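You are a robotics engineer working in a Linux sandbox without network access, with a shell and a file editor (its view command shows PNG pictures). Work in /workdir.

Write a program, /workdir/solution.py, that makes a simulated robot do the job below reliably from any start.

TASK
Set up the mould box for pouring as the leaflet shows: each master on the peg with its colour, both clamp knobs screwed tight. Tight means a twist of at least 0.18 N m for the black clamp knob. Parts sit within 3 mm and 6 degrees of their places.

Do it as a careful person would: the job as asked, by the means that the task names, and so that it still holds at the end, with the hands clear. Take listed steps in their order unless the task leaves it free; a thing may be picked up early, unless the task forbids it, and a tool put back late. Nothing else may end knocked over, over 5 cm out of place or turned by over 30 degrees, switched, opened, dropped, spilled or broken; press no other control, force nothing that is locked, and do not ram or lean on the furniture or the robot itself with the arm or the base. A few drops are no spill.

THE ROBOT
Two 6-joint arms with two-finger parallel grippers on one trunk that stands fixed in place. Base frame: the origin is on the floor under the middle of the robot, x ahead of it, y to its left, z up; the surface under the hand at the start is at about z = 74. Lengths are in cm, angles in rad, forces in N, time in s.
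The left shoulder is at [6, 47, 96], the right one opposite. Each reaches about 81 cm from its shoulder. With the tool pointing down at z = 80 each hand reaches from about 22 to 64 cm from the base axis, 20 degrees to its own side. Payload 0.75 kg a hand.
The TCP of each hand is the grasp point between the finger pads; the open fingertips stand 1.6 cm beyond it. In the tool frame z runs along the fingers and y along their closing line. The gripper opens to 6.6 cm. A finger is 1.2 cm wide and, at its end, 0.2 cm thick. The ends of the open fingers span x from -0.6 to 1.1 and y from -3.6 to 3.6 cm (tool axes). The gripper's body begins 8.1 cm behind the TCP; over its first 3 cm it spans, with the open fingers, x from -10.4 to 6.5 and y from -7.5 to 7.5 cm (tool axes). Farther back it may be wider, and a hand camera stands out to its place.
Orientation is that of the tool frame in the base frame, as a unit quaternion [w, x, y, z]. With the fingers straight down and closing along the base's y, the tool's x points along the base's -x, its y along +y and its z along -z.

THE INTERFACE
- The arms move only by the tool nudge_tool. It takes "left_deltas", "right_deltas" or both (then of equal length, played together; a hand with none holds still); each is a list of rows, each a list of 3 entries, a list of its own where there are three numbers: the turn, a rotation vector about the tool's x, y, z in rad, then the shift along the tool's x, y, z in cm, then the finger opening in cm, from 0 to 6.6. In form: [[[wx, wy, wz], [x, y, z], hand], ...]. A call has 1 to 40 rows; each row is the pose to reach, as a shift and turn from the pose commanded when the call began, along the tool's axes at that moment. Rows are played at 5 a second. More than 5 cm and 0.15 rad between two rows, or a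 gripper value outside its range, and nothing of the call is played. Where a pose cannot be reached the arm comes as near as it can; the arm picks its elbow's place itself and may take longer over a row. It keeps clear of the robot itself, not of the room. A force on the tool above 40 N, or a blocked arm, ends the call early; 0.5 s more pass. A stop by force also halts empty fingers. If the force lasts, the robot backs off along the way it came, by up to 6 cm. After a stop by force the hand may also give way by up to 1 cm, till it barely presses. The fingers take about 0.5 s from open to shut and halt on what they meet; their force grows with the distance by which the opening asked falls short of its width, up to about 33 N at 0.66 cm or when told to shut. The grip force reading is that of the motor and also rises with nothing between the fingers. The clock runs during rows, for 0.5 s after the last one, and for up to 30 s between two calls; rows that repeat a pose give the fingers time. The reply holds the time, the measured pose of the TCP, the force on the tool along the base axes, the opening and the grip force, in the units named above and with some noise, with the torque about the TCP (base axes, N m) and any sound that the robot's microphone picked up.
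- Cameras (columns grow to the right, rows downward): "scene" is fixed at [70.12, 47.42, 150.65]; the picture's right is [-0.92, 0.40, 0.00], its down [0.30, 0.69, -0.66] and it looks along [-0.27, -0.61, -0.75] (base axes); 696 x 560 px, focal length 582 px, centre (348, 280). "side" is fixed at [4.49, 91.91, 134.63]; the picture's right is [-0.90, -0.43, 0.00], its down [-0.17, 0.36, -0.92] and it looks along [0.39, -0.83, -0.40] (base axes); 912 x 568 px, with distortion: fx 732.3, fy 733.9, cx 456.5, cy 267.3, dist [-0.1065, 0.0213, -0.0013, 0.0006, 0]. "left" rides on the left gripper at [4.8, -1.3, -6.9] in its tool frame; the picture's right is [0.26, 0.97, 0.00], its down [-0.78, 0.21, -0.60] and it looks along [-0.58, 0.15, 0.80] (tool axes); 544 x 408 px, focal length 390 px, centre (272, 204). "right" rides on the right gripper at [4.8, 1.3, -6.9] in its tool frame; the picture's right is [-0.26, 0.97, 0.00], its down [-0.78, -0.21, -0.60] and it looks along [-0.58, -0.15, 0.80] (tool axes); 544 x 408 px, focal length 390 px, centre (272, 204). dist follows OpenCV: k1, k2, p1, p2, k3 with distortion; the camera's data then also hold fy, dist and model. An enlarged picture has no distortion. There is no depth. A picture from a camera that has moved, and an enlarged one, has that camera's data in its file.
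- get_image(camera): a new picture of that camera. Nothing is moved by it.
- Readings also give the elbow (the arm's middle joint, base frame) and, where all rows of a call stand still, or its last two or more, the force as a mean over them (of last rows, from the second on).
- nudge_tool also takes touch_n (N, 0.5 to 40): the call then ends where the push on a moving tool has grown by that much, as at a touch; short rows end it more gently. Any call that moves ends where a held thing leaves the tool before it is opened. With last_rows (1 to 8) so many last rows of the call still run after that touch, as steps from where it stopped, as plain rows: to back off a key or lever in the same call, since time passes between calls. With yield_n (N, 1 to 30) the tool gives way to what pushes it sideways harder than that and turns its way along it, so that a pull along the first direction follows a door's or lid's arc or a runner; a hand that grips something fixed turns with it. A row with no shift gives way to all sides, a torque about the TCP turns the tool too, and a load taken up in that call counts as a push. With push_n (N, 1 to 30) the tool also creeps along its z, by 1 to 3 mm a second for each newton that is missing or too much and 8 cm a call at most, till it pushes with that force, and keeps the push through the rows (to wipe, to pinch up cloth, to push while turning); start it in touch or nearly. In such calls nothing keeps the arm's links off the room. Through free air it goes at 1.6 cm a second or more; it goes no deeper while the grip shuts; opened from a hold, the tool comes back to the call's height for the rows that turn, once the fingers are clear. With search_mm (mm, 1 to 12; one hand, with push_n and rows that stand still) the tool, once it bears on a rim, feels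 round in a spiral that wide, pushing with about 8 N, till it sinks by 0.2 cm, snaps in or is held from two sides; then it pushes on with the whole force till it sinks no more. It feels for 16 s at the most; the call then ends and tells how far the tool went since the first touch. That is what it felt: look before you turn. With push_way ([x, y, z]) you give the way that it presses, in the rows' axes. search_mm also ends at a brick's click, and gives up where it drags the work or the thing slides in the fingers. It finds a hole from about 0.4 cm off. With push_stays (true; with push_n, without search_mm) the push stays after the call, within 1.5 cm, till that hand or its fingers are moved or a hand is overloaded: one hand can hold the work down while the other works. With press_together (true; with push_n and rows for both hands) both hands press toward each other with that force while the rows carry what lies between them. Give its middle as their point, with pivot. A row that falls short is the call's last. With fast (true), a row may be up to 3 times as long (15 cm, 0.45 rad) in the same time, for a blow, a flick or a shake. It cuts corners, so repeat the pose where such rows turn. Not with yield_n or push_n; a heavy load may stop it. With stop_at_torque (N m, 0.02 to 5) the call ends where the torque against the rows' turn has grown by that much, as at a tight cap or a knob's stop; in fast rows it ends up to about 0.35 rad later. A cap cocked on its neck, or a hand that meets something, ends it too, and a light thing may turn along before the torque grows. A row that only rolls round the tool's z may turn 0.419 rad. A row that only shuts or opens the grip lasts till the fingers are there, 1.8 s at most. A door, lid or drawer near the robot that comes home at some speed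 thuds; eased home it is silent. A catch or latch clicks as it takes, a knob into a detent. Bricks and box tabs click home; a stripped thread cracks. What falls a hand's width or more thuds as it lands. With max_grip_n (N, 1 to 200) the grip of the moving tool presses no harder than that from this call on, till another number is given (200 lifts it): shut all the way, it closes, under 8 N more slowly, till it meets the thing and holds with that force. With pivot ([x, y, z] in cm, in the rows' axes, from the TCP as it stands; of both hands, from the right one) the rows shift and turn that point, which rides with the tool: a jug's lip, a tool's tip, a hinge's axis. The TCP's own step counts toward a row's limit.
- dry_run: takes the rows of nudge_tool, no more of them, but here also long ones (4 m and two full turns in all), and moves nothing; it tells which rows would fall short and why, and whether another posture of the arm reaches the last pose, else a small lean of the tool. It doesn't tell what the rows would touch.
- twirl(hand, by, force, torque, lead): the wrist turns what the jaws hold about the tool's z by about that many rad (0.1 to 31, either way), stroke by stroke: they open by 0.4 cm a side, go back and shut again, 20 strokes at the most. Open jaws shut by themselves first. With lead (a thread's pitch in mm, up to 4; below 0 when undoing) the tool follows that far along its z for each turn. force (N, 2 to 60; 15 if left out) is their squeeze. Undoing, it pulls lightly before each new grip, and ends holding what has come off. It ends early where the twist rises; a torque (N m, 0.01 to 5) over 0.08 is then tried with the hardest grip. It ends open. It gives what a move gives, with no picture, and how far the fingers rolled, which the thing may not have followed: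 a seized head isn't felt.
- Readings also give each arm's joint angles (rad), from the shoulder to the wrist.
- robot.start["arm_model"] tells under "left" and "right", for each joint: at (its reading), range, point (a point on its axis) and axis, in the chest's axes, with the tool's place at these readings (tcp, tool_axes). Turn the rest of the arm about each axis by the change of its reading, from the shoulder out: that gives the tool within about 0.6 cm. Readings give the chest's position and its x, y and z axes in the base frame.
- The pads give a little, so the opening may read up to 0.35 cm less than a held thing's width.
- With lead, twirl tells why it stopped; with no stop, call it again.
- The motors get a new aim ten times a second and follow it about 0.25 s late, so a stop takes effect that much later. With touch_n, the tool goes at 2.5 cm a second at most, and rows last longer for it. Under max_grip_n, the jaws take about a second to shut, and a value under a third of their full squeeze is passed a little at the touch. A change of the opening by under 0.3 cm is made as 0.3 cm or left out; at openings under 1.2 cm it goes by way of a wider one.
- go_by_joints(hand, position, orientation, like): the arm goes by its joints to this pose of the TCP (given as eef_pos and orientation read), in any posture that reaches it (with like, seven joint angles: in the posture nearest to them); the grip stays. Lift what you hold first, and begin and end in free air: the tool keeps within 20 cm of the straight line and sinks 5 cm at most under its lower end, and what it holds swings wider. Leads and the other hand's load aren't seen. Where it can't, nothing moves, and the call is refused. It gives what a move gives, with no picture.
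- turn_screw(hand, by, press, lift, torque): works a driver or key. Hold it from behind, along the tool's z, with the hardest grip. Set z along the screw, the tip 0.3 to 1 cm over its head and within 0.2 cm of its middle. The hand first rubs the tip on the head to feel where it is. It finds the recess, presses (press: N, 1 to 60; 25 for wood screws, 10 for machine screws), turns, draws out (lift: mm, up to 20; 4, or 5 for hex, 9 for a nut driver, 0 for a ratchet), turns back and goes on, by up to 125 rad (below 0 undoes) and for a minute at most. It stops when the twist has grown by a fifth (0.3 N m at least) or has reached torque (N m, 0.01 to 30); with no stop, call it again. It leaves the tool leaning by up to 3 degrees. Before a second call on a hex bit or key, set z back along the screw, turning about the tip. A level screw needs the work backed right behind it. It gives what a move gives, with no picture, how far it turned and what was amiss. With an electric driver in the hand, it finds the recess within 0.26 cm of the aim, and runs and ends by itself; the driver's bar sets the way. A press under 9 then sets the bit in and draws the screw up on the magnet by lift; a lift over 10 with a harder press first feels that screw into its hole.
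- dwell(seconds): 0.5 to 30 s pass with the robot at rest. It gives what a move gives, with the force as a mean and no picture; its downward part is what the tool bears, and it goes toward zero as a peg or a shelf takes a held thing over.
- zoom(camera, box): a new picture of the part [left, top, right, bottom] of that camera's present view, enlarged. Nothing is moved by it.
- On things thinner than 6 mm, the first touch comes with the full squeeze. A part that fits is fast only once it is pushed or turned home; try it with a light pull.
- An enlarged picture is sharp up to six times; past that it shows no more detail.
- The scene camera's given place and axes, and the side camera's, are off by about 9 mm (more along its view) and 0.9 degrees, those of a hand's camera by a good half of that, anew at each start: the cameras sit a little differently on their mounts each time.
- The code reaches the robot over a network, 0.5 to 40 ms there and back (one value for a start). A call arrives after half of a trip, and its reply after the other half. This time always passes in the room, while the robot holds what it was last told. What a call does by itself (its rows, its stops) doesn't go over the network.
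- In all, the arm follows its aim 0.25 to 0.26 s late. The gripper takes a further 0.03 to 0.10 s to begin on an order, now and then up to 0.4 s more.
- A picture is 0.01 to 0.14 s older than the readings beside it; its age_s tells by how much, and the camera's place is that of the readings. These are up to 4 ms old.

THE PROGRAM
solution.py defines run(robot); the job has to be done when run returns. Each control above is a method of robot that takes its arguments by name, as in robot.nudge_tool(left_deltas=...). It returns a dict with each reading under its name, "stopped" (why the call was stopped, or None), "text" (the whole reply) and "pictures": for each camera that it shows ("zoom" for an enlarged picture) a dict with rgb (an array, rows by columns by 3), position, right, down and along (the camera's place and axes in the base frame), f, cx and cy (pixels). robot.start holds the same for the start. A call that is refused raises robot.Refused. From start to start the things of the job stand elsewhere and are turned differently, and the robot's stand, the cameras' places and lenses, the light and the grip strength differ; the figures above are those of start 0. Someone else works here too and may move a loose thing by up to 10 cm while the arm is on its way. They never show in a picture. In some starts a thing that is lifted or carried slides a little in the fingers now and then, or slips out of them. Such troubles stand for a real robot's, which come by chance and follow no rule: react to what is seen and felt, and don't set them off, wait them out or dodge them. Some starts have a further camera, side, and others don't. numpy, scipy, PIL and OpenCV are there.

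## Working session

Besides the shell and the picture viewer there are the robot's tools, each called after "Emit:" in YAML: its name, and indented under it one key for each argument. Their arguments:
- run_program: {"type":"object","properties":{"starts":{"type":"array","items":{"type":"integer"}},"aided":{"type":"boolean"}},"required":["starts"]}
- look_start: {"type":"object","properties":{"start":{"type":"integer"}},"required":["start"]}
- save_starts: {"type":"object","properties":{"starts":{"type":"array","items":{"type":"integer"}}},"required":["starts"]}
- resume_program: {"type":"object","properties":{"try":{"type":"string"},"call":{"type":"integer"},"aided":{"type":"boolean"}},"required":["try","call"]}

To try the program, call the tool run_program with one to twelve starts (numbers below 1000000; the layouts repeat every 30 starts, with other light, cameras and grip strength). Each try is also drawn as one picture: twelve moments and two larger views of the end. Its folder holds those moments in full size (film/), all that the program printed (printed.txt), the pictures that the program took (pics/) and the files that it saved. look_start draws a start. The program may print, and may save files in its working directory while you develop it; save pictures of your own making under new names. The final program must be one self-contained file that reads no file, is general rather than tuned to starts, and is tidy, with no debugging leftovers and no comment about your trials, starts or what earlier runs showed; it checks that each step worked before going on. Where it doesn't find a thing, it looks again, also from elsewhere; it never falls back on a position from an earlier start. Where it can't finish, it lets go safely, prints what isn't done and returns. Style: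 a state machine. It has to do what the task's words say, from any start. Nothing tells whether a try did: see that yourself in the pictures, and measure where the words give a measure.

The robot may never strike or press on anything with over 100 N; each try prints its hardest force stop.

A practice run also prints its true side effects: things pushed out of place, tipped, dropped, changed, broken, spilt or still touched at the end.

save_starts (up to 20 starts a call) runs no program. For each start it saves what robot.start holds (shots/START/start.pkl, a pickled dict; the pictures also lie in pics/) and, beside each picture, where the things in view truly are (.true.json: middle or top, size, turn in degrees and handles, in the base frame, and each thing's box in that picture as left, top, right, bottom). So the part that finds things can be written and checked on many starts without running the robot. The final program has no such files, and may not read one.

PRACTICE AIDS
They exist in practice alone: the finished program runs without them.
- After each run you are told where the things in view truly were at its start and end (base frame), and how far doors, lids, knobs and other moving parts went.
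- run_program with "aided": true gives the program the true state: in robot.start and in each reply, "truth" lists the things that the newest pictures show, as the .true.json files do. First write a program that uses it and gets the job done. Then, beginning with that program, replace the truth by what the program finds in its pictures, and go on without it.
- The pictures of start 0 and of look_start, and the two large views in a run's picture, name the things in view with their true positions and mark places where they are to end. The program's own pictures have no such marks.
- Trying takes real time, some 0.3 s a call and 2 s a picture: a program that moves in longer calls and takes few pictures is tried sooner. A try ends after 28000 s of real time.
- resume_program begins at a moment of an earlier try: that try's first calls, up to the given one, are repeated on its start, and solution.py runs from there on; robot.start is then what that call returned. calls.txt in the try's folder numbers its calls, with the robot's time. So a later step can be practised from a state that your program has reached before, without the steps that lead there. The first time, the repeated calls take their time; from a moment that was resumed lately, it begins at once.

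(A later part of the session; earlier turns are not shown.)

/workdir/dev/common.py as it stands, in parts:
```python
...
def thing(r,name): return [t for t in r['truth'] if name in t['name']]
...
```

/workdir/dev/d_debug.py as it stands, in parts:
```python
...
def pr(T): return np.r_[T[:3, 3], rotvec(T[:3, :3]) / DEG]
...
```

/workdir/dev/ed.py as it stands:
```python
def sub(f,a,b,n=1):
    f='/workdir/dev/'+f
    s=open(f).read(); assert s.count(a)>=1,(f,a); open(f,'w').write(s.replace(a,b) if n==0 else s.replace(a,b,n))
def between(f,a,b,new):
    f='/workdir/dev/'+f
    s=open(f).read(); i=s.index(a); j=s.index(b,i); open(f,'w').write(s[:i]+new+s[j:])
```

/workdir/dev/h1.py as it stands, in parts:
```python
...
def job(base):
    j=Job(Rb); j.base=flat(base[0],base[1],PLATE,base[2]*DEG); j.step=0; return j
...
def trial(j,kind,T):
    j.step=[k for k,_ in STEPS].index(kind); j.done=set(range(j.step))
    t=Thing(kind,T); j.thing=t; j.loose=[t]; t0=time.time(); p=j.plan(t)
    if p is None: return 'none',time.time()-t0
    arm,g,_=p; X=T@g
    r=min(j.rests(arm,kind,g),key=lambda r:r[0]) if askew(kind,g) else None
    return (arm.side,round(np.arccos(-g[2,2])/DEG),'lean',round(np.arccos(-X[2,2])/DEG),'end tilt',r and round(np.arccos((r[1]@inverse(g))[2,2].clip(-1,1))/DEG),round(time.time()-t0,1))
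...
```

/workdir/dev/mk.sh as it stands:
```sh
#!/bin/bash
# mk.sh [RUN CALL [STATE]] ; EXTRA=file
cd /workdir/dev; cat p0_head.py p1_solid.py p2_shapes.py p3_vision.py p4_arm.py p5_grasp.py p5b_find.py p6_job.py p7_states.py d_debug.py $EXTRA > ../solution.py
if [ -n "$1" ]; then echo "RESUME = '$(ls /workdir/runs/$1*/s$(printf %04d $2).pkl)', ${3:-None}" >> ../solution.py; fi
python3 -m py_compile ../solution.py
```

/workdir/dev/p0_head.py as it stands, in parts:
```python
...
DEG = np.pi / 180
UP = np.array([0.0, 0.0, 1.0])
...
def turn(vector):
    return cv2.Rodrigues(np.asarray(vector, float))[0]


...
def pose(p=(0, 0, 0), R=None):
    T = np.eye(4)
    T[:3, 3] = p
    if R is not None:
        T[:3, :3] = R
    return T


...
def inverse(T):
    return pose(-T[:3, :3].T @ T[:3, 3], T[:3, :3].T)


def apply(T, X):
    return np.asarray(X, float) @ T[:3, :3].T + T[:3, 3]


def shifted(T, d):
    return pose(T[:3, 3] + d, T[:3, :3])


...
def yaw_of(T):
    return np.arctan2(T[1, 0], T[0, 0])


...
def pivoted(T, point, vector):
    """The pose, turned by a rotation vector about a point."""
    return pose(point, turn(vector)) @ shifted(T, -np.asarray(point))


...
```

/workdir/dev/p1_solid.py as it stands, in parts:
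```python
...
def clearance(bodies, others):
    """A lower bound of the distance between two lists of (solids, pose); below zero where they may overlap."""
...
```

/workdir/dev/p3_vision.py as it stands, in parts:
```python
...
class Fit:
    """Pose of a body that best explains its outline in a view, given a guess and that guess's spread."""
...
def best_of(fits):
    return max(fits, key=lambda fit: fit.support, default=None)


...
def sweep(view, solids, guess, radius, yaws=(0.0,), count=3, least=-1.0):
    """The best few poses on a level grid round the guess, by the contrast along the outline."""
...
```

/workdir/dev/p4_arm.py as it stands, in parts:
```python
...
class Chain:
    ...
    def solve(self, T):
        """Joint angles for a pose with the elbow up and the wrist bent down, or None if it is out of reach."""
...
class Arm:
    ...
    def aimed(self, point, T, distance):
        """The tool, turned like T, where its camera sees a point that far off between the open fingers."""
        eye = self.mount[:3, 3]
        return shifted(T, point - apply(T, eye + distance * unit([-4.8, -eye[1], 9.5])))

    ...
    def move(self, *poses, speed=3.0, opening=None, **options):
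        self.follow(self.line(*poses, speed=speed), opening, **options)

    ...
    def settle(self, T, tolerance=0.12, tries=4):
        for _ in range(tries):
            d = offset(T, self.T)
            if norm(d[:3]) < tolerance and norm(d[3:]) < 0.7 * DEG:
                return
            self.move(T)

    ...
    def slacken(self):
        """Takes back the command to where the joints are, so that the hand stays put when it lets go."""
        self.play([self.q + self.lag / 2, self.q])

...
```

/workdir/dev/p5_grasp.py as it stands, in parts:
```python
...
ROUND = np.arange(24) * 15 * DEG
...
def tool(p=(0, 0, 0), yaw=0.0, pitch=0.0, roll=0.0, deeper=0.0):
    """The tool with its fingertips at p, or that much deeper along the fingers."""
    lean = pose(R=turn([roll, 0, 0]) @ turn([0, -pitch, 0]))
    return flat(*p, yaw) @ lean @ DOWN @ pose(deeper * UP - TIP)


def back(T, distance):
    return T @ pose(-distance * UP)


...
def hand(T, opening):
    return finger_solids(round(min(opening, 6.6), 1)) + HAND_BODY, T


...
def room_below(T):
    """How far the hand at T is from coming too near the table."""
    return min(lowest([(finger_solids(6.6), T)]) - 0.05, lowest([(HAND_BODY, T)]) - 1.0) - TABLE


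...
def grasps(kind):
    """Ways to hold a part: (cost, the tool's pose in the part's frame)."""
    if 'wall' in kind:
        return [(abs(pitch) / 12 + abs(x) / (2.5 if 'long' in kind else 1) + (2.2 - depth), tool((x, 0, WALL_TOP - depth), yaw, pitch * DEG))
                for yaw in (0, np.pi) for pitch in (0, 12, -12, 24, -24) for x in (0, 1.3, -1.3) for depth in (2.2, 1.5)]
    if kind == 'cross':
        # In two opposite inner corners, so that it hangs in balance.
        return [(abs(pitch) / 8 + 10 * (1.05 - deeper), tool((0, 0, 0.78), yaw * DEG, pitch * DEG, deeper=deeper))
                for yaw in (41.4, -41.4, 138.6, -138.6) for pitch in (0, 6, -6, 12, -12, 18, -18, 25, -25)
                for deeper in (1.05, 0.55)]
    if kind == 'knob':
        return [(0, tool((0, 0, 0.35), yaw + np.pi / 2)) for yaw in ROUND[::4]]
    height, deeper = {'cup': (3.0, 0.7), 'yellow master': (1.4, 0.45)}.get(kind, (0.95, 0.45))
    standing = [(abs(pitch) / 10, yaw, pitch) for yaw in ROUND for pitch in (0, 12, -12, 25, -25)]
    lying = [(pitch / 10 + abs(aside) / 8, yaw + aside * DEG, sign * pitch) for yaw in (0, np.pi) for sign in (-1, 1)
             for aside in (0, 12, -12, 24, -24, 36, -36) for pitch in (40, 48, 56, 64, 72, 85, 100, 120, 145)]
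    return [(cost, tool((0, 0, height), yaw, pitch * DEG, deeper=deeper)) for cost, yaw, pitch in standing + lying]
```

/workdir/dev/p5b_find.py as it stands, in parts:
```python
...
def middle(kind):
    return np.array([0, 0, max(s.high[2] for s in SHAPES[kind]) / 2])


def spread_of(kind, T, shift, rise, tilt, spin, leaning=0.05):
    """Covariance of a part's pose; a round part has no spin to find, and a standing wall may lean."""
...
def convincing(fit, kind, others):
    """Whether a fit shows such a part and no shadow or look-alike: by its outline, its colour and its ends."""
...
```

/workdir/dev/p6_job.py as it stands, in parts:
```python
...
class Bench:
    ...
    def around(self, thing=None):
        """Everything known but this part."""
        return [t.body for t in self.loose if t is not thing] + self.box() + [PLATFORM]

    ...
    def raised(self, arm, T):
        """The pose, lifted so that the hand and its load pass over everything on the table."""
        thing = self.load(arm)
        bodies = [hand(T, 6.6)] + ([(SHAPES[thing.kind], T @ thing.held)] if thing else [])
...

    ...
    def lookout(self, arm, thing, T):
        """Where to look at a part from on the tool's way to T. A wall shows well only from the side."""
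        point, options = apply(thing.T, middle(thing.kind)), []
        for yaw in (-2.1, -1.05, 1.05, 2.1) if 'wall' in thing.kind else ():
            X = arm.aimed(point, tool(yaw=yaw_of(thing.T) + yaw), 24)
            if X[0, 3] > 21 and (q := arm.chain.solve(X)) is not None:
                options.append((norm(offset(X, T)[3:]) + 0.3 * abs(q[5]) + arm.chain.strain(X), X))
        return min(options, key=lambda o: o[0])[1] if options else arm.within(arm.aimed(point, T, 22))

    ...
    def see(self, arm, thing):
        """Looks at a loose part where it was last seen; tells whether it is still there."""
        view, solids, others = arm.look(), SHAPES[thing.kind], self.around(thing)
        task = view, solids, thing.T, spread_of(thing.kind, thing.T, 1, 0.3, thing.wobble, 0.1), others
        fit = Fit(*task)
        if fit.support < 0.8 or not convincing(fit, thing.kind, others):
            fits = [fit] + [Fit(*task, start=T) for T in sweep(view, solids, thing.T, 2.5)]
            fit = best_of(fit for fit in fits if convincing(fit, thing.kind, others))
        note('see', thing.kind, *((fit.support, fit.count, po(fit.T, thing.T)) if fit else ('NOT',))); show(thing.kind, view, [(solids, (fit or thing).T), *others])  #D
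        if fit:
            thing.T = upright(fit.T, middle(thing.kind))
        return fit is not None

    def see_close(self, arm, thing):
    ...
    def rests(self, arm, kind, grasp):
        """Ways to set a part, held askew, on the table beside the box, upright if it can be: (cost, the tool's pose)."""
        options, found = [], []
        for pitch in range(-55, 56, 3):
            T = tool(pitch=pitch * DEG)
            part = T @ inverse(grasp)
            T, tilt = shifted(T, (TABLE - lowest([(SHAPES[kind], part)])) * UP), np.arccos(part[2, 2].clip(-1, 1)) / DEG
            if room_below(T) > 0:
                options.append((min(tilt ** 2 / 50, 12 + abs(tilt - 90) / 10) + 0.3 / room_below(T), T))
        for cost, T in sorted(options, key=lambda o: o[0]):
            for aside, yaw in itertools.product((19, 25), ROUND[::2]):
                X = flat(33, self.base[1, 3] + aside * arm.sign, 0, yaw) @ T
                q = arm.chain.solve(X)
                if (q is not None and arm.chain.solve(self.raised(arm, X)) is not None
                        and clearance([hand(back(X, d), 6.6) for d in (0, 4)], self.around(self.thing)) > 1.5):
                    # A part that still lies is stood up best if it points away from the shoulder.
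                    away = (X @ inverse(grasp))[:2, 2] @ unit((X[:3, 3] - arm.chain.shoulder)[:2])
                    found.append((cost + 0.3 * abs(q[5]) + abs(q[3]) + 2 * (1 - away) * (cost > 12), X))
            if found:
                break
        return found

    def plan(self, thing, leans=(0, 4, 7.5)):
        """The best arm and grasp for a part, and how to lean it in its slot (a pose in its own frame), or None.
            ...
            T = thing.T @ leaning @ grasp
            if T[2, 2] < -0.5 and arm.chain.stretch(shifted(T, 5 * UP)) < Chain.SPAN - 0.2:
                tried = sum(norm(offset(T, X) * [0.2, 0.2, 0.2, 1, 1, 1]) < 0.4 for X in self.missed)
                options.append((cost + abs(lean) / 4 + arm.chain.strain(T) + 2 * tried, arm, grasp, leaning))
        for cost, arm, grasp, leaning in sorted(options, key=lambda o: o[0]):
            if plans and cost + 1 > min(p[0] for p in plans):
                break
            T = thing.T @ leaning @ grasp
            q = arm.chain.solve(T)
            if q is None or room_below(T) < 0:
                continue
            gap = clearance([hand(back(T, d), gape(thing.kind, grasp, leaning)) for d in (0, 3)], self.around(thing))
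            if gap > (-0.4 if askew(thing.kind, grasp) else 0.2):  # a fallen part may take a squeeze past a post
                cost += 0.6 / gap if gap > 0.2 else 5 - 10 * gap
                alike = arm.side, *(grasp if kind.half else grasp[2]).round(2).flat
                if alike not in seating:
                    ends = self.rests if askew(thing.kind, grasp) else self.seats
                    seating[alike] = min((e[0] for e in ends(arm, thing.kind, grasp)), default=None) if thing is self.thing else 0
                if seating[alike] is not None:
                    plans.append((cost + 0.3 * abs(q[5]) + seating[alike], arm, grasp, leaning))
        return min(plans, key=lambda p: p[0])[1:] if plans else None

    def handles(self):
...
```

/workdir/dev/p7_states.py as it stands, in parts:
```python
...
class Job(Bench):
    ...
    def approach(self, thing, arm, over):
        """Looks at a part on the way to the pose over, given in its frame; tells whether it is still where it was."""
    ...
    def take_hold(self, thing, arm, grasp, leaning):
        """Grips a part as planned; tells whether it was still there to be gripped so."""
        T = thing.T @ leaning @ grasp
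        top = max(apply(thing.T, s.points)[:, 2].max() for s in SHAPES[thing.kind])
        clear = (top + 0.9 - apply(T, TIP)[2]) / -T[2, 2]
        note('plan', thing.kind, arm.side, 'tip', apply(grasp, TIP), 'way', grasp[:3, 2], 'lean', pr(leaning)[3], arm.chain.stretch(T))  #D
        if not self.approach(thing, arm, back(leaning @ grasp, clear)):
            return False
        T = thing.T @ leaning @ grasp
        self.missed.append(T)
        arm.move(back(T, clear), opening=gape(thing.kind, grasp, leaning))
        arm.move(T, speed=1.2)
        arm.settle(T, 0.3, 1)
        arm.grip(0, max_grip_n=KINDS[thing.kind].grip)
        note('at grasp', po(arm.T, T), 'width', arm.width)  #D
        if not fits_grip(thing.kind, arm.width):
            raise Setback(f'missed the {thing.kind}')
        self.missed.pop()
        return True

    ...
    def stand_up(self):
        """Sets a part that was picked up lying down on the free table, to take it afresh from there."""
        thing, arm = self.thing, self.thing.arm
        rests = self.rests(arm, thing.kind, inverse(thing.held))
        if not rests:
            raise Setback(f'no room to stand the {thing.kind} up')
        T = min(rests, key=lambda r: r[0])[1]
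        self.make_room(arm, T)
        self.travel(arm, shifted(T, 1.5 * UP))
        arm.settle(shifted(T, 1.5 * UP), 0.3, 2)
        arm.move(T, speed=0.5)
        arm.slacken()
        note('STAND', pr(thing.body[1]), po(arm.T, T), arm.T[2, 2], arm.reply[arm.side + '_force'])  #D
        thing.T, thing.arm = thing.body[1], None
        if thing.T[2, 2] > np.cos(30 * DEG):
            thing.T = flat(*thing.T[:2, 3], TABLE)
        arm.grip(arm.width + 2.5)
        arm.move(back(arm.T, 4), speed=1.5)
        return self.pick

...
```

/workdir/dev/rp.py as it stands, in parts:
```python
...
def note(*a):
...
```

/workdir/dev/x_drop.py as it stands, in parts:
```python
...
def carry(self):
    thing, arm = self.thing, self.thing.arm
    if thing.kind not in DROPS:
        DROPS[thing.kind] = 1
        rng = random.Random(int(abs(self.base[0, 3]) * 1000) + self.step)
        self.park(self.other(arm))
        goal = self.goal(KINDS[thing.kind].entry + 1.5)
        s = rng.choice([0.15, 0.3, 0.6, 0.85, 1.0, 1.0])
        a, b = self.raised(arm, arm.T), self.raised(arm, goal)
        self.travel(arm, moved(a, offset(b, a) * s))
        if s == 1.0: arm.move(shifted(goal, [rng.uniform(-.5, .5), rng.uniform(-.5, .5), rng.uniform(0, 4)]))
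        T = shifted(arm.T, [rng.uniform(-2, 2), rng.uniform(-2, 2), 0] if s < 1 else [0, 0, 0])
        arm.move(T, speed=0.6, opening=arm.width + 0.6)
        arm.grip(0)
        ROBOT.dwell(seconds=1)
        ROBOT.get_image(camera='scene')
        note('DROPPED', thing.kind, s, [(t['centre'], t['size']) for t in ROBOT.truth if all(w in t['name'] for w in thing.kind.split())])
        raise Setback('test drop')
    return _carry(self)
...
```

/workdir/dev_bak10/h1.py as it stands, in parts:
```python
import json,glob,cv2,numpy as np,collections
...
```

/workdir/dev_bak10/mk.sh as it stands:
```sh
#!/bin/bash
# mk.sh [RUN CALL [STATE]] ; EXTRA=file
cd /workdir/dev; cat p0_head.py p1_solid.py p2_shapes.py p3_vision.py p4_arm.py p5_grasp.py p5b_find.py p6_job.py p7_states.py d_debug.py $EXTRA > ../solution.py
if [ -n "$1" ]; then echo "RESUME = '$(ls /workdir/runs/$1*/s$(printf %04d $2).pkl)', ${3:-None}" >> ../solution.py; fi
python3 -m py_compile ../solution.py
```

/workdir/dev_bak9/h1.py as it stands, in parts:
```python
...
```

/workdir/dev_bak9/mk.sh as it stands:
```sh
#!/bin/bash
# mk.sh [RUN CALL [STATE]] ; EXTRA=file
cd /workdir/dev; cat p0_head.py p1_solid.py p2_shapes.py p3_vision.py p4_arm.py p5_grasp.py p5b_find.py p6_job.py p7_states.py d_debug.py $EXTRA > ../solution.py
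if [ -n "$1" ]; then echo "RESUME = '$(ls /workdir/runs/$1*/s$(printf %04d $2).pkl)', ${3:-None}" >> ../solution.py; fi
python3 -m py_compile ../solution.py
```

```bash
cd /workdir && ./l 043_start81 100 400 | grep "DROPPED\|FOUND.*master\|STAND\|plan\|SETBACK\|CHECK\|grasp\|== insert\|== carry\|seat\|SEEN\|== stand\|see " | cut -c1-150 | head -48
```

```text
 129.6 FOUND yellow master [47.79 22.61 74.69 -0.16 0.44 -0.] true (([0.2 , -0.61, -0.24]), [2.3, 2.3, 3.6])
 129.6 FOUND red master [47.8 28.84 74.53 -0.27 0.15 0.] true (([0.2 , -0.65, -0.12]), [2.3, 2.3, 3.6])
 129.6 FOUND grey master [47.85 16.41 74.69 -0.03 0.16 -0.] true (([0.14, -0.61, -0.34]), [2.4, 2.4, 3.5])
 134.3 plan grey master left tip [-0.09 0.02 0.51] way [-0.2 0.05 -0.98] lean 0.0 56.337
 144.1 see grey master 0.75 56 [-0.06 -0.03 -0.26 -0.14 0.18 0.]
 146.5 see close grey master 0.718 110 [0.06 -0. -0.1 -0.24 0.05 0.]
 150.2 at grasp [0.11 0.1 -0.02 -0.2 -0.13 -0.09] width 2.29
 152.7 == carry call 80 cpu 41 v21
 161.3 DROPPED grey master 0.15 [([45.0, 14.2, 76.1], [2.4, 2.4, 3.5])]
 161.3 SETBACK test drop
 166.6 FOUND grey master [44.84 14.73 74.75 -0.02 0.01 0.] true (([0.16, -0.53, -0.4]), [2.4, 2.4, 3.5])
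 166.6 plan grey master left tip [-0.07 0.07 0.51] way [-0.15 0.15 -0.98] lean 0.0 55.218
 171.8 see grey master 1.0 57 [-0.03 0.06 0.05 -0.02 0.06 -0.]
 174.0 see close grey master 0.61 118 [-0.02 -0.06 -0.04 -0.34 0.15 -0.]
 177.2 at grasp [0.11 -0.02 -0.26 -0.02 0.14 -0.06] width 2.27
 179.6 == carry call 100 cpu 44 v24
 179.6 seat [-3.42 0. 0. 0. 0. 45.] 0.0
 189.1 == insert call 104 cpu 45 v25
 191.0 SETBACK stopped in row 5 (left hand): the held thing left the tool; the commanded pose is now the measured one
 212.0 CHECK grey master False [0. 0. 0. 0. 0. 0.] [0. 0.] true [4.42 2.62 -0.7 0. 0. -41.]
 212.0 SETBACK the grey master is not to be seen in its place
 234.0 CHECK grey master False [0. 0. 0. 0. 0. 0.] [0. 0.] true [4.42 2.62 -0.7 0. 0. -41.]
 234.0 SETBACK the grey master is not to be seen in its place
 255.0 CHECK grey master False [0. 0. 0. 0. 0. 0.] [0. 0.] true [4.42 2.62 -0.7 0. 0. -41.]
 255.0 SETBACK the grey master is not to be seen in its place
 270.7 FOUND grey master [32.72 2.58 76.92 10.71 99.26 -12.82] true (([-0.18, -0.44, -0.23]), [2.4, 2.4, 3.5])
 270.7 plan grey master right tip [0.4 0.08 0.75] way [0.88 0.19 -0.44] lean 0.0 58.16
 284.9 see grey master 0.981 54 [-0.13 -0.01 0.1 0.42 2.3 -1.1]
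 287.1 see close grey master 1.0 108 [0.04 -0.01 0.14 0.41 1.41 0.05]
 290.1 at grasp [-0.11 0.11 -0.22 0.16 0.29 0.09] width 2.29
 292.6 == carry call 143 cpu 68 v37
 292.6 == stand_up call 143 cpu 68 v37
 303.2 STAND [33.59 -22.71 74.38 17.72 12.66 -130.71] [0.17 0.01 0.05 0.5 -0.42 0.1] -0.69 [3.2, 2.9, -0.4]
 305.3 plan grey master right tip [-0.07 -0.07 0.51] way [-0.15 -0.15 -0.98] lean 0.0 41.485
 314.9 see grey master 0.917 60 [-0. -0.25 -0.01 0.12 0.25 -0.]
 317.4 see close grey master 0.93 114 [-0.13 -0.01 0.25 -0.01 0.49 0.]
 321.1 at grasp [0.13 0.01 -0.08 0.25 -0.21 0.13] width 2.24
 323.6 == carry call 162 cpu 72 v39
 323.6 seat [-3.42 0. 0. 0. 0. -45.] 0.0
 335.3 == insert call 166 cpu 73 v40
 337.1 SEEN [0.04 -0.1 2.05 0.85 -0.07 0.02] depth [-1.13 -1.13] true [0.03 -0.07 1.9 0. 0. 125.]
 343.2 SEEN [0.08 0.02 0.13 -0.04 -0.43 0.19] depth [0.79 0.79] true [-0.01 0.07 0.1 0. 0. 125.]
 343.2 == seat_part call 179 cpu 75 v46
 349.2 CHECK grey master True [0. 0.01 0.03 0. 0.01 0.] [0.03 0.03] true [-0.01 0.07 0. 0. 0. 126.]
 349.2 plan yellow master left tip [0. 0. 0.95] way [0. 0. -1.] lean 0.0 48.876
 361.7 see yellow master 0.976 42 [-0.01 0.03 -0.02 0.07 -0.07 -0.]
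 363.9 see close yellow master 0.987 75 [-0.08 -0.03 -0.01 -0. 0.04 -0.]
 367.7 at grasp [-0.03 0.42 -0.37 0.43 0.25 0.18] width 2.16
```

```bash
cd /workdir && ./l 043_start80 100 999 | grep "DROPPED\|FOUND.*master\|STAND\|plan\|SETBACK\|grasp" | cut -c1-140 | sed -n 4,40p; echo; ./l 043_start78 150 999 | grep "DROPPED\|FOUND.*master" | cut -c1-150;  ./l 043_start77 100 999 | grep "DROPPED\|STAND\|SETBACK" | cut -c1-150
```

```text
 163.5 plan grey master left tip [-0.09 0.02 0.51] way [-0.2 0.05 -0.98] lean 0.0 54.477
 179.6 at grasp [0.01 0.12 -0.27 0.09 0.11 0.02] width 2.28
 190.4 DROPPED grey master 0.15 [([46.8, 25.6, 75.4], [2.4, 2.4, 3.5])]
 190.4 SETBACK test drop
 195.5 FOUND grey master [49.38 24.59 75.71 -122.83 42.34 90.7] true (([-1.25, -0.01, 0.21]), [2.4, 2.4, 3.5])
 195.5 plan grey master left tip [0.38 0.08 1.17] way [0.85 0.18 0.5] lean 0.0 53.791
 206.3 at grasp [-0.06 -0.12 -0.1 -0.03 0.05 -0.07] width 0.0
 206.3 SETBACK missed the grey master
 212.5 SETBACK no grasp on the grey master
 216.2 FOUND grey master [46.4 22.05 75.91 -102.32 57.1 84.39] true (([-0.59, 0.1 , -0.17]), [2.4, 2.4, 3.5])
 216.2 plan grey master left tip [0.43 0. 0.81] way [0.95 0. -0.31] lean 0.0 37.634
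 233.9 at grasp [-0.05 -0.26 0.04 -0.28 0.28 -0.06] width 2.3
 245.4 STAND [33.48 27.3 74.58 -23.07 12.79 117.78] [0.15 -0.02 0.15 0.19 -0.29 -0.05] -0.643 [-2.8, 2.9, 3.3]
 247.4 plan grey master left tip [-0.08 0.05 0.51] way [-0.18 0.1 -0.98] lean 0.0 38.565
 262.0 at grasp [0.14 -0.16 0.05 -0.41 -0.01 0.01] width 2.28
 271.8 SETBACK stopped in row 1 (left hand): the held thing left the tool; the commanded pose is now the measured one
 281.2 FOUND grey master [35.24 19.21 75.64 -85.17 73.47 67.94] true (([-0.6 , 0.2 , -0.26]), [2.4, 2.4, 3.5])
 281.2 plan grey master left tip [0.4 0.08 0.75] way [0.88 0.19 -0.44] lean 0.0 34.002
 300.1 at grasp [0.28 0.08 0.19 -0.52 -0.11 0.17] width 2.23
 312.1 STAND [33.17 27.53 74.28 -14.35 6.23 107.64] [0.01 -0.06 0.01 0.11 -0.13 0.15] -0.642 [-3.1, 2.3, 3.9]
 314.2 plan grey master left tip [-0.08 0.05 0.51] way [-0.18 0.1 -0.98] lean 0.0 38.184
 328.9 at grasp [0.06 -0.21 0.07 -0.29 -0.46 -0.36] width 2.28
 351.0 plan yellow master left tip [0. 0. 0.95] way [0. 0. -1.] lean 0.0 47.471
 363.8 at grasp [0.06 0.01 -0.02 0.14 -0.15 0.21] width 2.14
 379.2 DROPPED yellow master 0.85 [([32.8, 4.7, 77.2], [2.3, 2.3, 3.6])]
 379.2 SETBACK test drop
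 387.2 FOUND yellow master [33.55 4.52 75.55 0.2 0.02 -0.] true (([-0.75, 0.19, -0.1]), [2.3, 2.3, 3.6])
 387.2 plan yellow master left tip [0. 0. 0.95] way [0. 0. -1.] lean 0.0 51.136
 398.2 at grasp [0.06 -0.02 -0.17 -0.07 -0.03 0.09] width 2.14
 431.3 plan red master left tip [0. 0. 0.5] way [0. 0. -1.] lean 0.0 45.254
 444.6 at grasp [-0.02 -0.01 -0.06 -0.13 0.03 -0.11] width 2.19
 459.7 DROPPED red master 0.85 [([31.6, 7.8, 77.2], [2.3, 2.3, 3.6])]
 459.7 SETBACK test drop
 466.0 FOUND red master [32.39 7.6 75.29 -0.02 -0.07 0.] true (([-0.78, 0.2 , 0.12]), [2.3, 2.3, 3.6])
 466.0 plan red master left tip [0. 0. 0.5] way [0. 0. -1.] lean 0.0 47.809
 476.5 at grasp [0.12 -0.19 0.05 -0.45 -0.33 0.15] width 2.16

 181.5 DROPPED grey master 1.0 [([38.6, -1.2, 76.4], [2.4, 2.4, 3.5])]
 447.8 FOUND yellow master [48.48 11.63 74.67 0.32 0.14 0.] true (([-0.29, -0.52, -0.22]), [2.3, 2.3, 3.6])
 447.8 FOUND red master [48.43 17.86 74.53 -0.15 0.27 0.] true (([-0.34, -0.56, -0.12]), [2.3, 2.3, 3.6])
 478.0 FOUND grey master [38.54 -1.2 75.43 0.52 0. 0.] true (([0.06, 0.01, -0.78]), [2.4, 2.4, 3.5])
 507.6 FOUND grey master [37.33 -1.07 76.66 -5.28 100.57 3.09] true (([-0.44, -0.28, 0.06]), [2.4, 2.4, 3.5])
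 526.1 FOUND grey master [37.43 -1.09 76.68 -3.06 102.61 3.65] true (([-0.53, -0.24, 0.11]), [2.4, 2.4, 3.5])
 713.5 FOUND yellow master [48.44 11.68 74.65 0.08 0.17 0.] true (([-0.25, -0.58, -0.2]), [2.3, 2.3, 3.6])
 713.5 FOUND red master [48.52 17.94 74.22 0.27 0.09 0.] true (([-0.42, -0.63, 0.19]), [2.3, 2.3, 3.6])
 870.6 FOUND yellow master [48.54 11.6 74.52 -0.1 0.05 -0.] true (([-0.34, -0.51, -0.07]), [2.3, 2.3, 3.6])
 870.6 FOUND red master [48.53 17.91 74.25 0.05 -0.01 -0.] true (([-0.43, -0.61, 0.16]), [2.3, 2.3, 3.6])
 929.7 FOUND grey master [37.18 -1.29 76.87 -5.83 101.72 3.58] true (([-0.29, -0.08, -0.11]), [2.4, 2.4, 3.5])
 179.8 DROPPED grey master 0.6 [([35.9, 9.2, 75.7], [2.4, 2.4, 3.5])]
 179.8 SETBACK test drop
 221.3 SETBACK the grey master is not to be seen in the hand
 287.2 DROPPED yellow master 0.6 [([36.9, 6.9, 75.8], [2.3, 2.3, 3.6])]
 287.2 SETBACK test drop
 357.2 DROPPED red master 1.0 [([28.4, 1.2, 77.2], [2.3, 2.3, 3.6])]
 357.2 SETBACK test drop
```

```bash
cd /workdir && ./l 043_start80 262 273 | grep -v convincing | cut -c1-150; ./l 043_start81 375 420 | grep -v convincing | cut -c1-150 | head -14; cat > solution.py <<'E'
import numpy as np
def run(robot):
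    def rep(tag, r):
        g = robot.get_image(camera='right')
        t = [t for t in g['truth'] if 'grey nozzle' in t['name']]
        p = np.array(r['left_eef_pos'])
        print(tag, round(r['time'],1), 'w', r['left_gripper_width'], 'F', r['left_gripper_force'], p, np.round(np.array(t[0]['centre']) - p, 2) if t else None, r['left_force'], (r.get('stopped') or '')[:60])
    for k in range(5):
        s = -1 if k % 2 else 1
        r = robot.nudge_tool(left_deltas=[[[0,0,0],[0,0,s*1.42*i],0] for i in range(1, 6)])
        rep(k, r)
        if r.get('stopped'): break
E
```

```text
 262.0 at grasp [0.14 -0.16 0.05 -0.41 -0.01 0.01] width 2.28
 264.5 == carry call 137 cpu 62 v31
 264.5 seat [-3.42 0. 0. 0. 0. 30.] 0.0
 264.5 watch [1.79 1.49 1.45 0.88 2.05 2.05 2.05 1.72]
 270.9 TEXT heard: thud
 271.8 STOPPED nudge_tool stopped in row 1 (left hand): the held thing left the tool; the commanded pose is now the measured one
 271.8 SETBACK stopped in row 1 (left hand): the held thing left the tool; the commanded pose is now the measured one
 271.8 == recover call 140 cpu 62 v31
 376.9 DROPPED yellow master 0.6 [([45.6, 8.4, 75.2], [2.3, 2.3, 3.6])]
 376.9 SETBACK test drop
 376.9 == recover call 207 cpu 80 v54
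 380.2 == bring_base call 208 cpu 80 v54
 380.2 == resume call 208 cpu 80 v54
 380.2 == survey call 208 cpu 80 v54
 383.0 FOUND yellow master [44.55 9.03 75.38 6. 97.3 -4.94] true (([-0.68, -0.43, 0.04]), [2.3, 2.3, 3.6])
 383.0 == next_step call 210 cpu 81 v55
 383.0 == pick call 210 cpu 81 v55
 383.0 plan yellow master left tip [0.44 0. 1.48] way [0.98 0. 0.17] lean 0.0 54.795
 388.2 see yellow master 0.82 50 [-0.63 -0. 0.28 -0.63 -4.86 -0.37]
 390.5 see close yellow master 0.625 88 [-0.03 -0.12 0.04 0.32 1.07 4.05]
 394.0 at grasp [0.07 0.04 -0.08 0.16 -0.13 0.29] width 2.18
 396.6 == carry call 220 cpu 84 v57
```

Emit:
resume_program:
  try: "037_start73"
  call: 68
  aided: true

```text
start 73: the program ran to its end; ended at 148 s after 10 calls; force stops 0; side effects: mb bell is still touched; mb bell does not stay where it was left; picture: runs/044_start73/film.png
truly, at the start (base frame, cm): mould box base middle [48.8, -4.1, 78.4], turned 160.0 degrees; grey nozzle master middle [48.0, 15.8, 76.1], turned -90.0 degrees; red nose master middle [48.0, 28.2, 76.2], turned -90.0 degrees; yellow tank master middle [48.0, 22.0, 76.2], turned -90.0 degrees; long mould wall middle [66.0, 25.5, 77.0], turned -90.0 degrees; short mould wall middle [55.5, 27.5, 77.0], turned -90.0 degrees; long mould wall middle [61.0, 25.5, 77.0], turned -90.0 degrees; short mould wall middle [55.5, 17.5, 77.0], turned -90.0 degrees; green clamp cross middle [62.8, -27.1, 75.7], turned -91.0 degrees; orange pouring cup middle [49.9, -20.9, 76.3], turned -91.0 degrees; black clamp knob middle [49.7, -27.7, 75.2], turned -91.0 degrees; black clamp knob middle [49.6, -33.9, 75.2], turned -91.0 degrees; grey mould tray middle [55.8, -27.0, 74.8], turned -91.0 degrees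; cream mould tray middle [56.0, 22.0, 74.7], turned -90.0 degrees
truly, at the end (base frame, cm): mould box base middle [31.1, 2.2, 78.4], turned 144.0 degrees; grey nozzle master middle [34.2, -0.5, 79.6], turned 174.0 degrees; red nose master middle [48.0, 28.2, 76.2], turned -90.0 degrees; yellow tank master middle [48.0, 22.0, 76.2], turned -90.0 degrees; long mould wall middle [66.0, 25.5, 77.0], turned -90.0 degrees; short mould wall middle [55.5, 27.5, 77.0], turned -90.0 degrees; long mould wall middle [61.0, 25.5, 77.0], turned -90.0 degrees; short mould wall middle [55.5, 17.5, 77.0], turned -90.0 degrees; green clamp cross middle [62.6, -27.3, 75.7], turned -89.0 degrees; orange pouring cup middle [49.4, -21.7, 76.3], turned -88.0 degrees; black clamp knob middle [49.6, -28.1, 75.2], turned -89.0 degrees; black clamp knob middle [49.7, -34.3, 75.2], turned -89.0 degrees; cream mould tray middle [56.0, 22.0, 74.7], turned -90.0 degrees; grey mould tray middle [55.5, -27.6, 74.8], turned -88.0 degrees
0 141.8 w 2.28 F 25.1 [33.96 -0.94 80.17] [ 0.24  0.54 -0.67] [0.2, 0.0, 1.4] 
1 143.4 w 2.28 F 25.1 [33.55 -0.22 85.07] [ 0.25  0.62 -0.67] [-0.6, -1.0, -2.2] 
2 144.9 w 2.28 F 24.7 [33.82 -0.88 80.29] [ 0.28  0.58 -0.59] [0.7, -0.1, 1.5] 
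3 146.5 w 2.28 F 25.3 [33.52 -0.31 85.14] [ 0.18  0.61 -0.64] [2.3, -1.4, -1.4] 
4 148.0 w 2.28 F 25.0 [33.92 -1.07 80.27] [ 0.28  0.57 -0.67] [0.3, -0.1, 1.2]
```

```bash
cd /workdir && cat > solution.py <<'E'
import numpy as np
from scipy.spatial.transform import Rotation as R
def run(robot):
    r = robot.start
    def state(r):
        g = robot.get_image(camera='left')
        t = [t for t in g['truth'] if 'grey nozzle' in t['name']]
        w, x, y, z = r['left_orientation']
        return R.from_quat([x, y, z, w]).inv().apply(np.array(t[0]['centre']) - r['left_eef_pos']), np.array(t[0]['centre'])
    d0, c0 = state(r); print('nominal', d0.round(2))
    for want in (0.2, -0.2, 0.4, -0.4, 0.55, -0.55, 0.7, -0.7, 0.85, -0.85):
        for _ in range(5):
            d, c = state(r); e = d - d0 - [want, 0, 0]
            if abs(e[0]) < 0.08 and abs(e[2]) < 0.2: break
            r = robot.nudge_tool(left_deltas=[[[0,0,0], list(e * [1.0, 0.7, 0.8]), 4.0]])
        d, c = state(r)
        r = robot.nudge_tool(left_deltas=[[[0,0,0],[0,0,0],0]], max_grip_n=200); w1 = r['left_gripper_width']; d1, c1 = state(r)
        r = robot.dwell(seconds=10); d2, c2 = state(r)
        print(want, 'before', (d - d0).round(2), 'shut', w1, (d1 - d0).round(2), 'after 10 s', r['left_gripper_width'], (d2 - d0).round(2))
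        if r['left_gripper_width'] < 1: break
        r = robot.nudge_tool(left_deltas=[[[0,0,0],[0,0,0],4.0]])
E
```

```text
(no output)
```

Emit:
resume_program:
  try: "037_start73"
  call: 61
  aided: true

```text
start 73: the program ran to its end; ended at 249 s after 115 calls; force stops 1, the hardest at 40 N; side effects: none; picture: runs/045_start73/film.png
truly, at the start (base frame, cm): mould box base middle [48.8, -4.1, 78.4], turned 160.0 degrees; grey nozzle master middle [48.0, 15.8, 76.1], turned -90.0 degrees; red nose master middle [48.0, 28.2, 76.2], turned -90.0 degrees; yellow tank master middle [48.0, 22.0, 76.2], turned -90.0 degrees; long mould wall middle [66.0, 25.5, 77.0], turned -90.0 degrees; short mould wall middle [55.5, 27.5, 77.0], turned -90.0 degrees; long mould wall middle [61.0, 25.5, 77.0], turned -90.0 degrees; short mould wall middle [55.5, 17.5, 77.0], turned -90.0 degrees; green clamp cross middle [62.8, -27.1, 75.7], turned -91.0 degrees; orange pouring cup middle [49.9, -20.9, 76.3], turned -91.0 degrees; black clamp knob middle [49.7, -27.7, 75.2], turned -91.0 degrees; black clamp knob middle [49.6, -33.9, 75.2], turned -91.0 degrees; grey mould tray middle [55.8, -27.0, 74.8], turned -91.0 degrees; cream mould tray middle [56.0, 22.0, 74.7], turned -90.0 degrees
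truly, at the end (base frame, cm): mould box base middle [31.1, 2.2, 78.4], turned 144.0 degrees; grey nozzle master middle [50.3, 13.7, 76.1], turned 60.0 degrees; red nose master middle [47.3, 28.9, 76.2], turned -92.0 degrees; yellow tank master middle [47.1, 22.7, 76.2], turned -92.0 degrees; long mould wall middle [65.2, 25.5, 77.0], turned -92.0 degrees; short mould wall middle [54.8, 27.9, 77.0], turned -92.0 degrees; long mould wall middle [60.2, 25.7, 77.0], turned -92.0 degrees; short mould wall middle [54.4, 17.9, 77.0], turned -92.0 degrees; green clamp cross middle [62.6, -27.3, 75.7], turned -89.0 degrees; orange pouring cup middle [49.4, -21.7, 76.3], turned -88.0 degrees; black clamp knob middle [49.6, -28.1, 75.2], turned -89.0 degrees; black clamp knob middle [49.7, -34.3, 75.2], turned -89.0 degrees; cream mould tray middle [55.1, 22.4, 74.7], turned -92.0 degrees; grey mould tray middle [55.5, -27.6, 74.8], turned -88.0 degrees; blue t-shirt middle [53.7, 50.8, 78.6], its own corners (two of the hem, then the upper outer ends) [[54.3, 53.5, 78.6], [44.5, 49.6, 74.1], [52.2, 53.3, 74.1], [60.3, 39.2, 74.1]], the middle of its top edge [52.7, 47.7, 74.7], 12% lying open; mould leaflet middle [81.8, -4.2, 87.3], turned -86.0 degrees
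nominal [0.3  0.4  0.74]
0.2 before [ 0.18 -0.03 -0.06] shut 2.28 [ 0.21 -0.14 -0.16] after 10 s 2.28 [ 0.23 -0.11 -0.05]
-0.2 before [-0.28 -0.03 -0.02] shut 2.27 [-0.31 -0.11 -0.09] after 10 s 2.27 [-0.31 -0.11 -0.07]
0.4 before [ 0.32  0.01 -0.06] shut 2.28 [ 0.36 -0.1  -0.09] after 10 s 2.28 [ 0.37 -0.09 -0.1 ]
-0.4 before [-0.24  0.01  0.35] shut 2.15 [-0.19 -0.1   0.27] after 10 s 2.15 [-0.22 -0.09  0.3 ]
0.55 before [ 0.48  0.01 -0.24] shut 2.28 [ 0.52 -0.11 -0.25] after 10 s 2.28 [ 0.51 -0.1  -0.24]
-0.55 before [-0.42  0.03  0.38] shut 2.12 [-0.37 -0.11  0.31] after 10 s 2.12 [-0.34 -0.13  0.36]
0.7 before [ 0.71 -0.04  0.14] shut 2.23 [ 0.74 -0.15  0.13] after 10 s 2.22 [ 0.76 -0.12  0.03]
-0.7 before [-0.77 -0.02 -0.09] shut 0.0 [-4.64  0.51 -0.1 ] after 10 s 0.0 [-4.6   0.55  0.16]
```

```bash
cd /workdir && ./l 043_start81 396 425 | grep -v convincing | cut -c1-130 | head -16; ./l 043_start77 179 240 | grep "FOUND\|plan\|see\|grasp\|measure\|slid\|SETB\|== " | cut -c1-130 | head -24; ./l 043_start78 500 510 | grep "==" | head -2
```

```text
 396.6 == carry call 220 cpu 84 v57
 396.6 == stand_up call 220 cpu 84 v57
 405.3 STAND [31.88 27.24 75.47 23.08 86.54 -24.16] [0.23 -0.15 0.37 -0.4 -0.26 0.08] -0.98 [-2.2, 1.8, 2.7]
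 407.4 == pick call 228 cpu 84 v57
 407.4 plan yellow master left tip [0.33 0. 1.1] way [0.74 0. -0.67] lean 0.0 48.159
 412.0 see yellow master 0.796 49 [0.28 -0.04 0.07 -1.52 -2.68 -1.42]
 414.4 see close yellow master 0.512 86 [0.02 -0.05 -0.11 -1.26 -2.01 0.23]
 417.9 at grasp [0.12 -0.21 -0.1 -0.28 -0.28 -0.11] width 2.16
 420.4 == carry call 239 cpu 86 v59
 420.4 == stand_up call 239 cpu 86 v59
 179.8 SETBACK test drop
 179.8 == recover call 88 cpu 46 v23
 183.0 == bring_base call 89 cpu 46 v23
 183.0 == resume call 89 cpu 46 v23
 183.0 == survey call 89 cpu 46 v23
 185.8 FOUND grey master [35.69 9.33 74.32 -0.11 -0.11 0.] true (([0.21, -0.13, -0.37]), [2.4, 2.4, 3.5])
 185.8 == next_step call 91 cpu 47 v24
 185.8 == pick call 91 cpu 47 v24
 185.8 plan grey master left tip [-0.09 0. 0.51] way [-0.21 0. -0.98] lean 0.0 50.987
 191.5 see grey master 0.898 59 [-0.08 -0.03 -0.01 0.02 0.13 -0.]
 193.6 see close grey master 0.901 141 [-0.01 -0.06 0.08 -0.17 -0.04 0.]
 196.9 at grasp [-0.21 -0.17 -0.11 -0.28 0.4 -0.11] width 2.23
 199.4 == carry call 101 cpu 50 v26
 211.8 == insert call 106 cpu 51 v27
 213.5 measure grey master [0.84 0.92] [0. -0.01 -0.27 -0. -0.05 0.] [0.02 -0.06 -0.13]
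 217.1 measure grey master [0.8 0.25] [-0. 0.03 0.04 0.06 -0.11 -0.] [0. -0. -0.]
 217.1 slid? [0.77] [-0.11 0.3 0.31 2.36 0.42 0.01]
 221.3 measure grey master [0.54 0.56] [0.05 -0.17 -0.28 -0.04 0.05 -0.] [0.01 -0.03 -0.06]
 221.3 slid? [0.58 0.56] [0.07 -0.2 -0.34 -0.06 0.09 -0.]
 221.3 SETBACK the grey master is not to be seen in the hand
 221.3 == recover call 119 cpu 59 v36
 235.5 == bring_base call 122 cpu 59 v36
 235.5 == resume call 122 cpu 59 v36
 235.5 == carry call 122 cpu 59 v36
 507.6 == next_step call 187 cpu 218 v67
 507.6 == pick call 187 cpu 218 v67
```

```bash
cd /workdir && ./l 043_start81 420 450 | grep -v convincing | cut -c1-130 | head -14; cat > dev/h2.py <<'E'
from h1 import *
import traceback
j=job((28.8,1.2,-108)); kind='yellow master'
T=pose([32.1,27.2,75.3],turn(np.array([23.08,86.54,-24.16])*DEG))
print(trial(j,kind,T)); arm,g,_=j.plan(j.thing); X=T@g
for z in (0,2.4,6.1,10): print(z,arm.chain.solve(shifted(X,z*UP)))
j.thing.arm,j.thing.held=arm,inverse(g); arm.q=arm.chain.solve(X)
for c,R in sorted(j.rests(arm,kind,g),key=lambda r:r[0])[:3]: print(round(c,1),pr(R),arm.chain.solve(R),arm.chain.solve(j.raised(arm,shifted(R,1.5*UP))))
j=job((30.1,1.0,152)); T=pose([37.43,-1.09,76.68],turn(np.array([-3.06,102.61,3.65])*DEG)); print(trial(j,'grey master',T),pr(inverse(j.base)@T)[:3],(inverse(j.base)@T)[:3,2])
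best=sorted((( clearance([hand(back(T@g,d),3.35) for d in (0,3)],j.around(j.thing)),c) for c,g in grasps('grey master') if (T@g)[2,2]<-.5 and room_below(T@g)>0))[-3:]; print(best)
E
./dev/mk.sh; cd dev; python3 h2.py; cd ..; ./v 043_start78 2 500 66 28
```

```text
 420.4 == carry call 239 cpu 86 v59
 420.4 == stand_up call 239 cpu 86 v59
 431.6 STAND [33.7 20.23 74.45 -2.29 0.42 149.99] [0.25 -0.13 0.43 -0.13 -0.31 -0.1] -0.686 [-0.3, 1.3, -0.6]
 433.7 == pick call 246 cpu 87 v59
 433.7 plan yellow master left tip [0. 0. 0.95] way [0. 0. -1.] lean 0.0 38.878
 442.8 see yellow master NOT
 442.8 == survey call 249 cpu 89 v60
 445.7 FOUND yellow master [29.17 22.23 75.38 17.79 89.19 -17.67] true (([0.12, -0.46, -0.17]), [2.3, 2.3, 3.6])
 445.7 == next_step call 251 cpu 90 v61
 445.7 == pick call 251 cpu 90 v61
 445.7 plan yellow master left tip [0.29 -0. 1.06] way [0.64 -0. -0.77] lean 0.0 50.841
 445.7 SETBACK a pose is out of reach
 445.7 == recover call 251 cpu 91 v61
 449.8 == bring_base call 252 cpu 91 v61
('left', 48, 'lean', 41, 'end tilt', 1, 0.5)
0 [0.61 0.84 1.49 0.06 1.53 0.05]
2.4 [0.61 0.78 1.5  0.06 1.57 0.06]
6.1 [0.61 0.7  1.5  0.06 1.65 0.06]
10 [0.61 0.63 1.49 0.06 1.73 0.07]
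1.5 [  33.81   19.73   76.46 -149.75   40.13   65.11] [ 0.71  1.    1.17  0.14  1.78 -2.99] [ 0.71  0.8   1.18  0.15  1.97 -2.96]
1.6 [  33.47   25.39   76.46 -127.24   73.46   55.33] [ 0.78  0.88  1.44 -0.2   1.62  2.95] [ 0.78  0.66  1.45 -0.2   1.83  2.9 ]
1.7 [  33.93   26.2    76.46 -165.07    0.     71.77] [ 0.46  0.84  1.52  0.33  1.54 -2.83] [ 0.46  0.62  1.53  0.33  1.75 -2.76]
('right', 85, 'lean', 22, 'end tilt', 89, 1.9) [-7.45 -1.6   1.28] [-0.83 -0.52 -0.22]
[(np.float64(-0.14606309931619776), 7.2), (np.float64(-0.1401757944727553), 6.3), (np.float64(-0.13534754443860297), 7.1)]
```

View /workdir/pics/a.png

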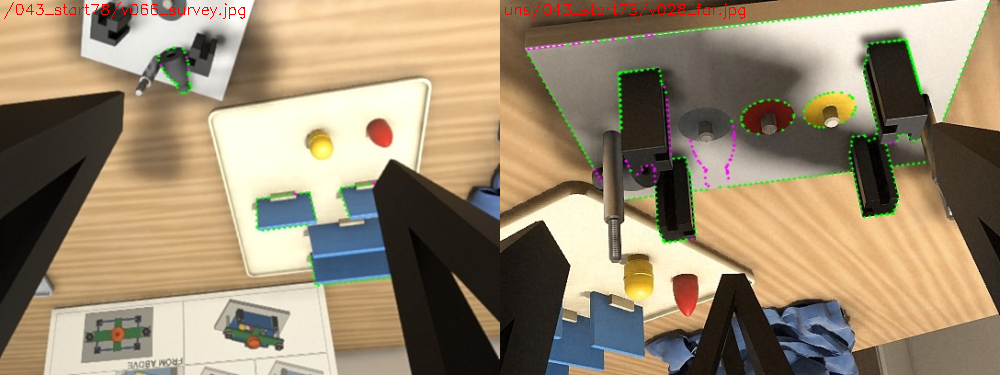

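```bash
cd /workdir/dev && python3 - <<'E'
from ed import *
sub('p5_grasp.py', '''    return [(cost, tool((0, 0, height), yaw, pitch * DEG, deeper=deeper)) for cost, yaw, pitch in standing + lying]
''', '''    return [(cost, tool((0, 0, height), yaw, pitch * DEG, deeper=deeper) @ pose((-0.08, 0, 0)))
            for cost, yaw, pitch in standing + lying]
''')
sub('p6_job.py', '''        if fit.support < 0.8 or not convincing(fit, thing.kind, others):
            fits = [fit] + [Fit(*task, start=T) for T in sweep(view, solids, thing.T, 2.5)]
            fit = best_of(fit for fit in fits if convincing(fit, thing.kind, others))
''', '''        if fit.support < 0.8 or not convincing(fit, thing.kind, others):
            fits = [fit] + [Fit(*task, start=T) for T in sweep(view, solids, thing.T, 2.5)]
            fit = best_of(fit for fit in fits if convincing(fit, thing.kind, others))
        if fit and abs(fit.T[2, 2]) < 0.5:
            # A lying part looks much the same end for end.
            T = pivoted(fit.T, apply(fit.T, middle(thing.kind)), np.pi * UP)
            fit = best_of([fit, Fit(view, solids, T, spread_of(thing.kind, T, 1, 0.3, thing.wobble, 0.1), others)])
''')
sub('p6_job.py', '''        for yaw in (-2.1, -1.05, 1.05, 2.1) if 'wall' in thing.kind else ():
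            X = arm.aimed(point, tool(yaw=yaw_of(thing.T) + yaw), 24)
''', '''        yaws = (-2.1, -1.05, 1.05, 2.1) if 'wall' in thing.kind else ROUND[::2] if thing.T[2, 2] < 0.8 else ()
        for yaw in yaws:
            X = arm.aimed(point, tool(yaw=yaw_of(thing.T) + yaw), 24)
''')
sub('p6_job.py', '''"""Where to look at a part from on the tool's way to T. A wall shows well only from the side."""''',
 '''"""Where to look at a part from on the tool's way to T: a wall from the side, a fallen part from above."""''')
sub('p6_job.py', '''            q = arm.chain.solve(T)
            if q is None or room_below(T) < 0:
                continue
''', '''            q = arm.chain.solve(T)
            if q is None or abs(q[5]) > 2.9 or room_below(T) < 0 or arm.chain.solve(self.raised(arm, back(T, 4))) is None:
                continue
''')
sub('p6_job.py', "if (q is not None and arm.chain.solve(self.raised(arm, X)) is not None", "if (q is not None and abs(q[5]) < 2.9 and arm.chain.solve(self.raised(arm, X)) is not None")
sub('p6_job.py', "if gap > (-0.4 if askew", "if gap > (-0.7 if askew")
sub('p6_job.py', '''        return min(plans, key=lambda p: p[0])[1:] if plans else None
''', '''        if not plans: note('NO PLAN', pr(thing.T), pr(self.base), len(options), seating)  #D
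        return min(plans, key=lambda p: p[0])[1:] if plans else None
''')
sub('p7_states.py', '''        if not self.approach(thing, arm, back(leaning @ grasp, clear)):
            return False
        T = thing.T @ leaning @ grasp
        self.missed.append(T)
''', '''        self.missed.append(T)
        if not self.approach(thing, arm, back(leaning @ grasp, clear)):
            self.missed.pop()
            return False
        T = thing.T @ leaning @ grasp
''')
sub('p7_states.py', '''        arm.move(T, speed=0.5)
        arm.slacken()
''', '''        arm.move(T, speed=0.5)
        arm.settle(T, 0.25, 2)
        arm.slacken()
''')
E
cd .. && sed -i 's/rng.choice(\[0.15, 0.3, 0.6, 0.85, 1.0, 1.0\])/rng.choice([0.3, 0.6, 0.85, 1.0, 1.0, 1.0])/; s/rng.uniform(0, 4)\]/rng.uniform(0.5, 5)]/' dev/x_drop.py && EXTRA=x_drop.py ./dev/mk.sh && python3 dev/lint.py
```

```text
undefined {} {'get_image': 2049, '__dict__': 2031}
unused ['run'] ['LAGS']
```

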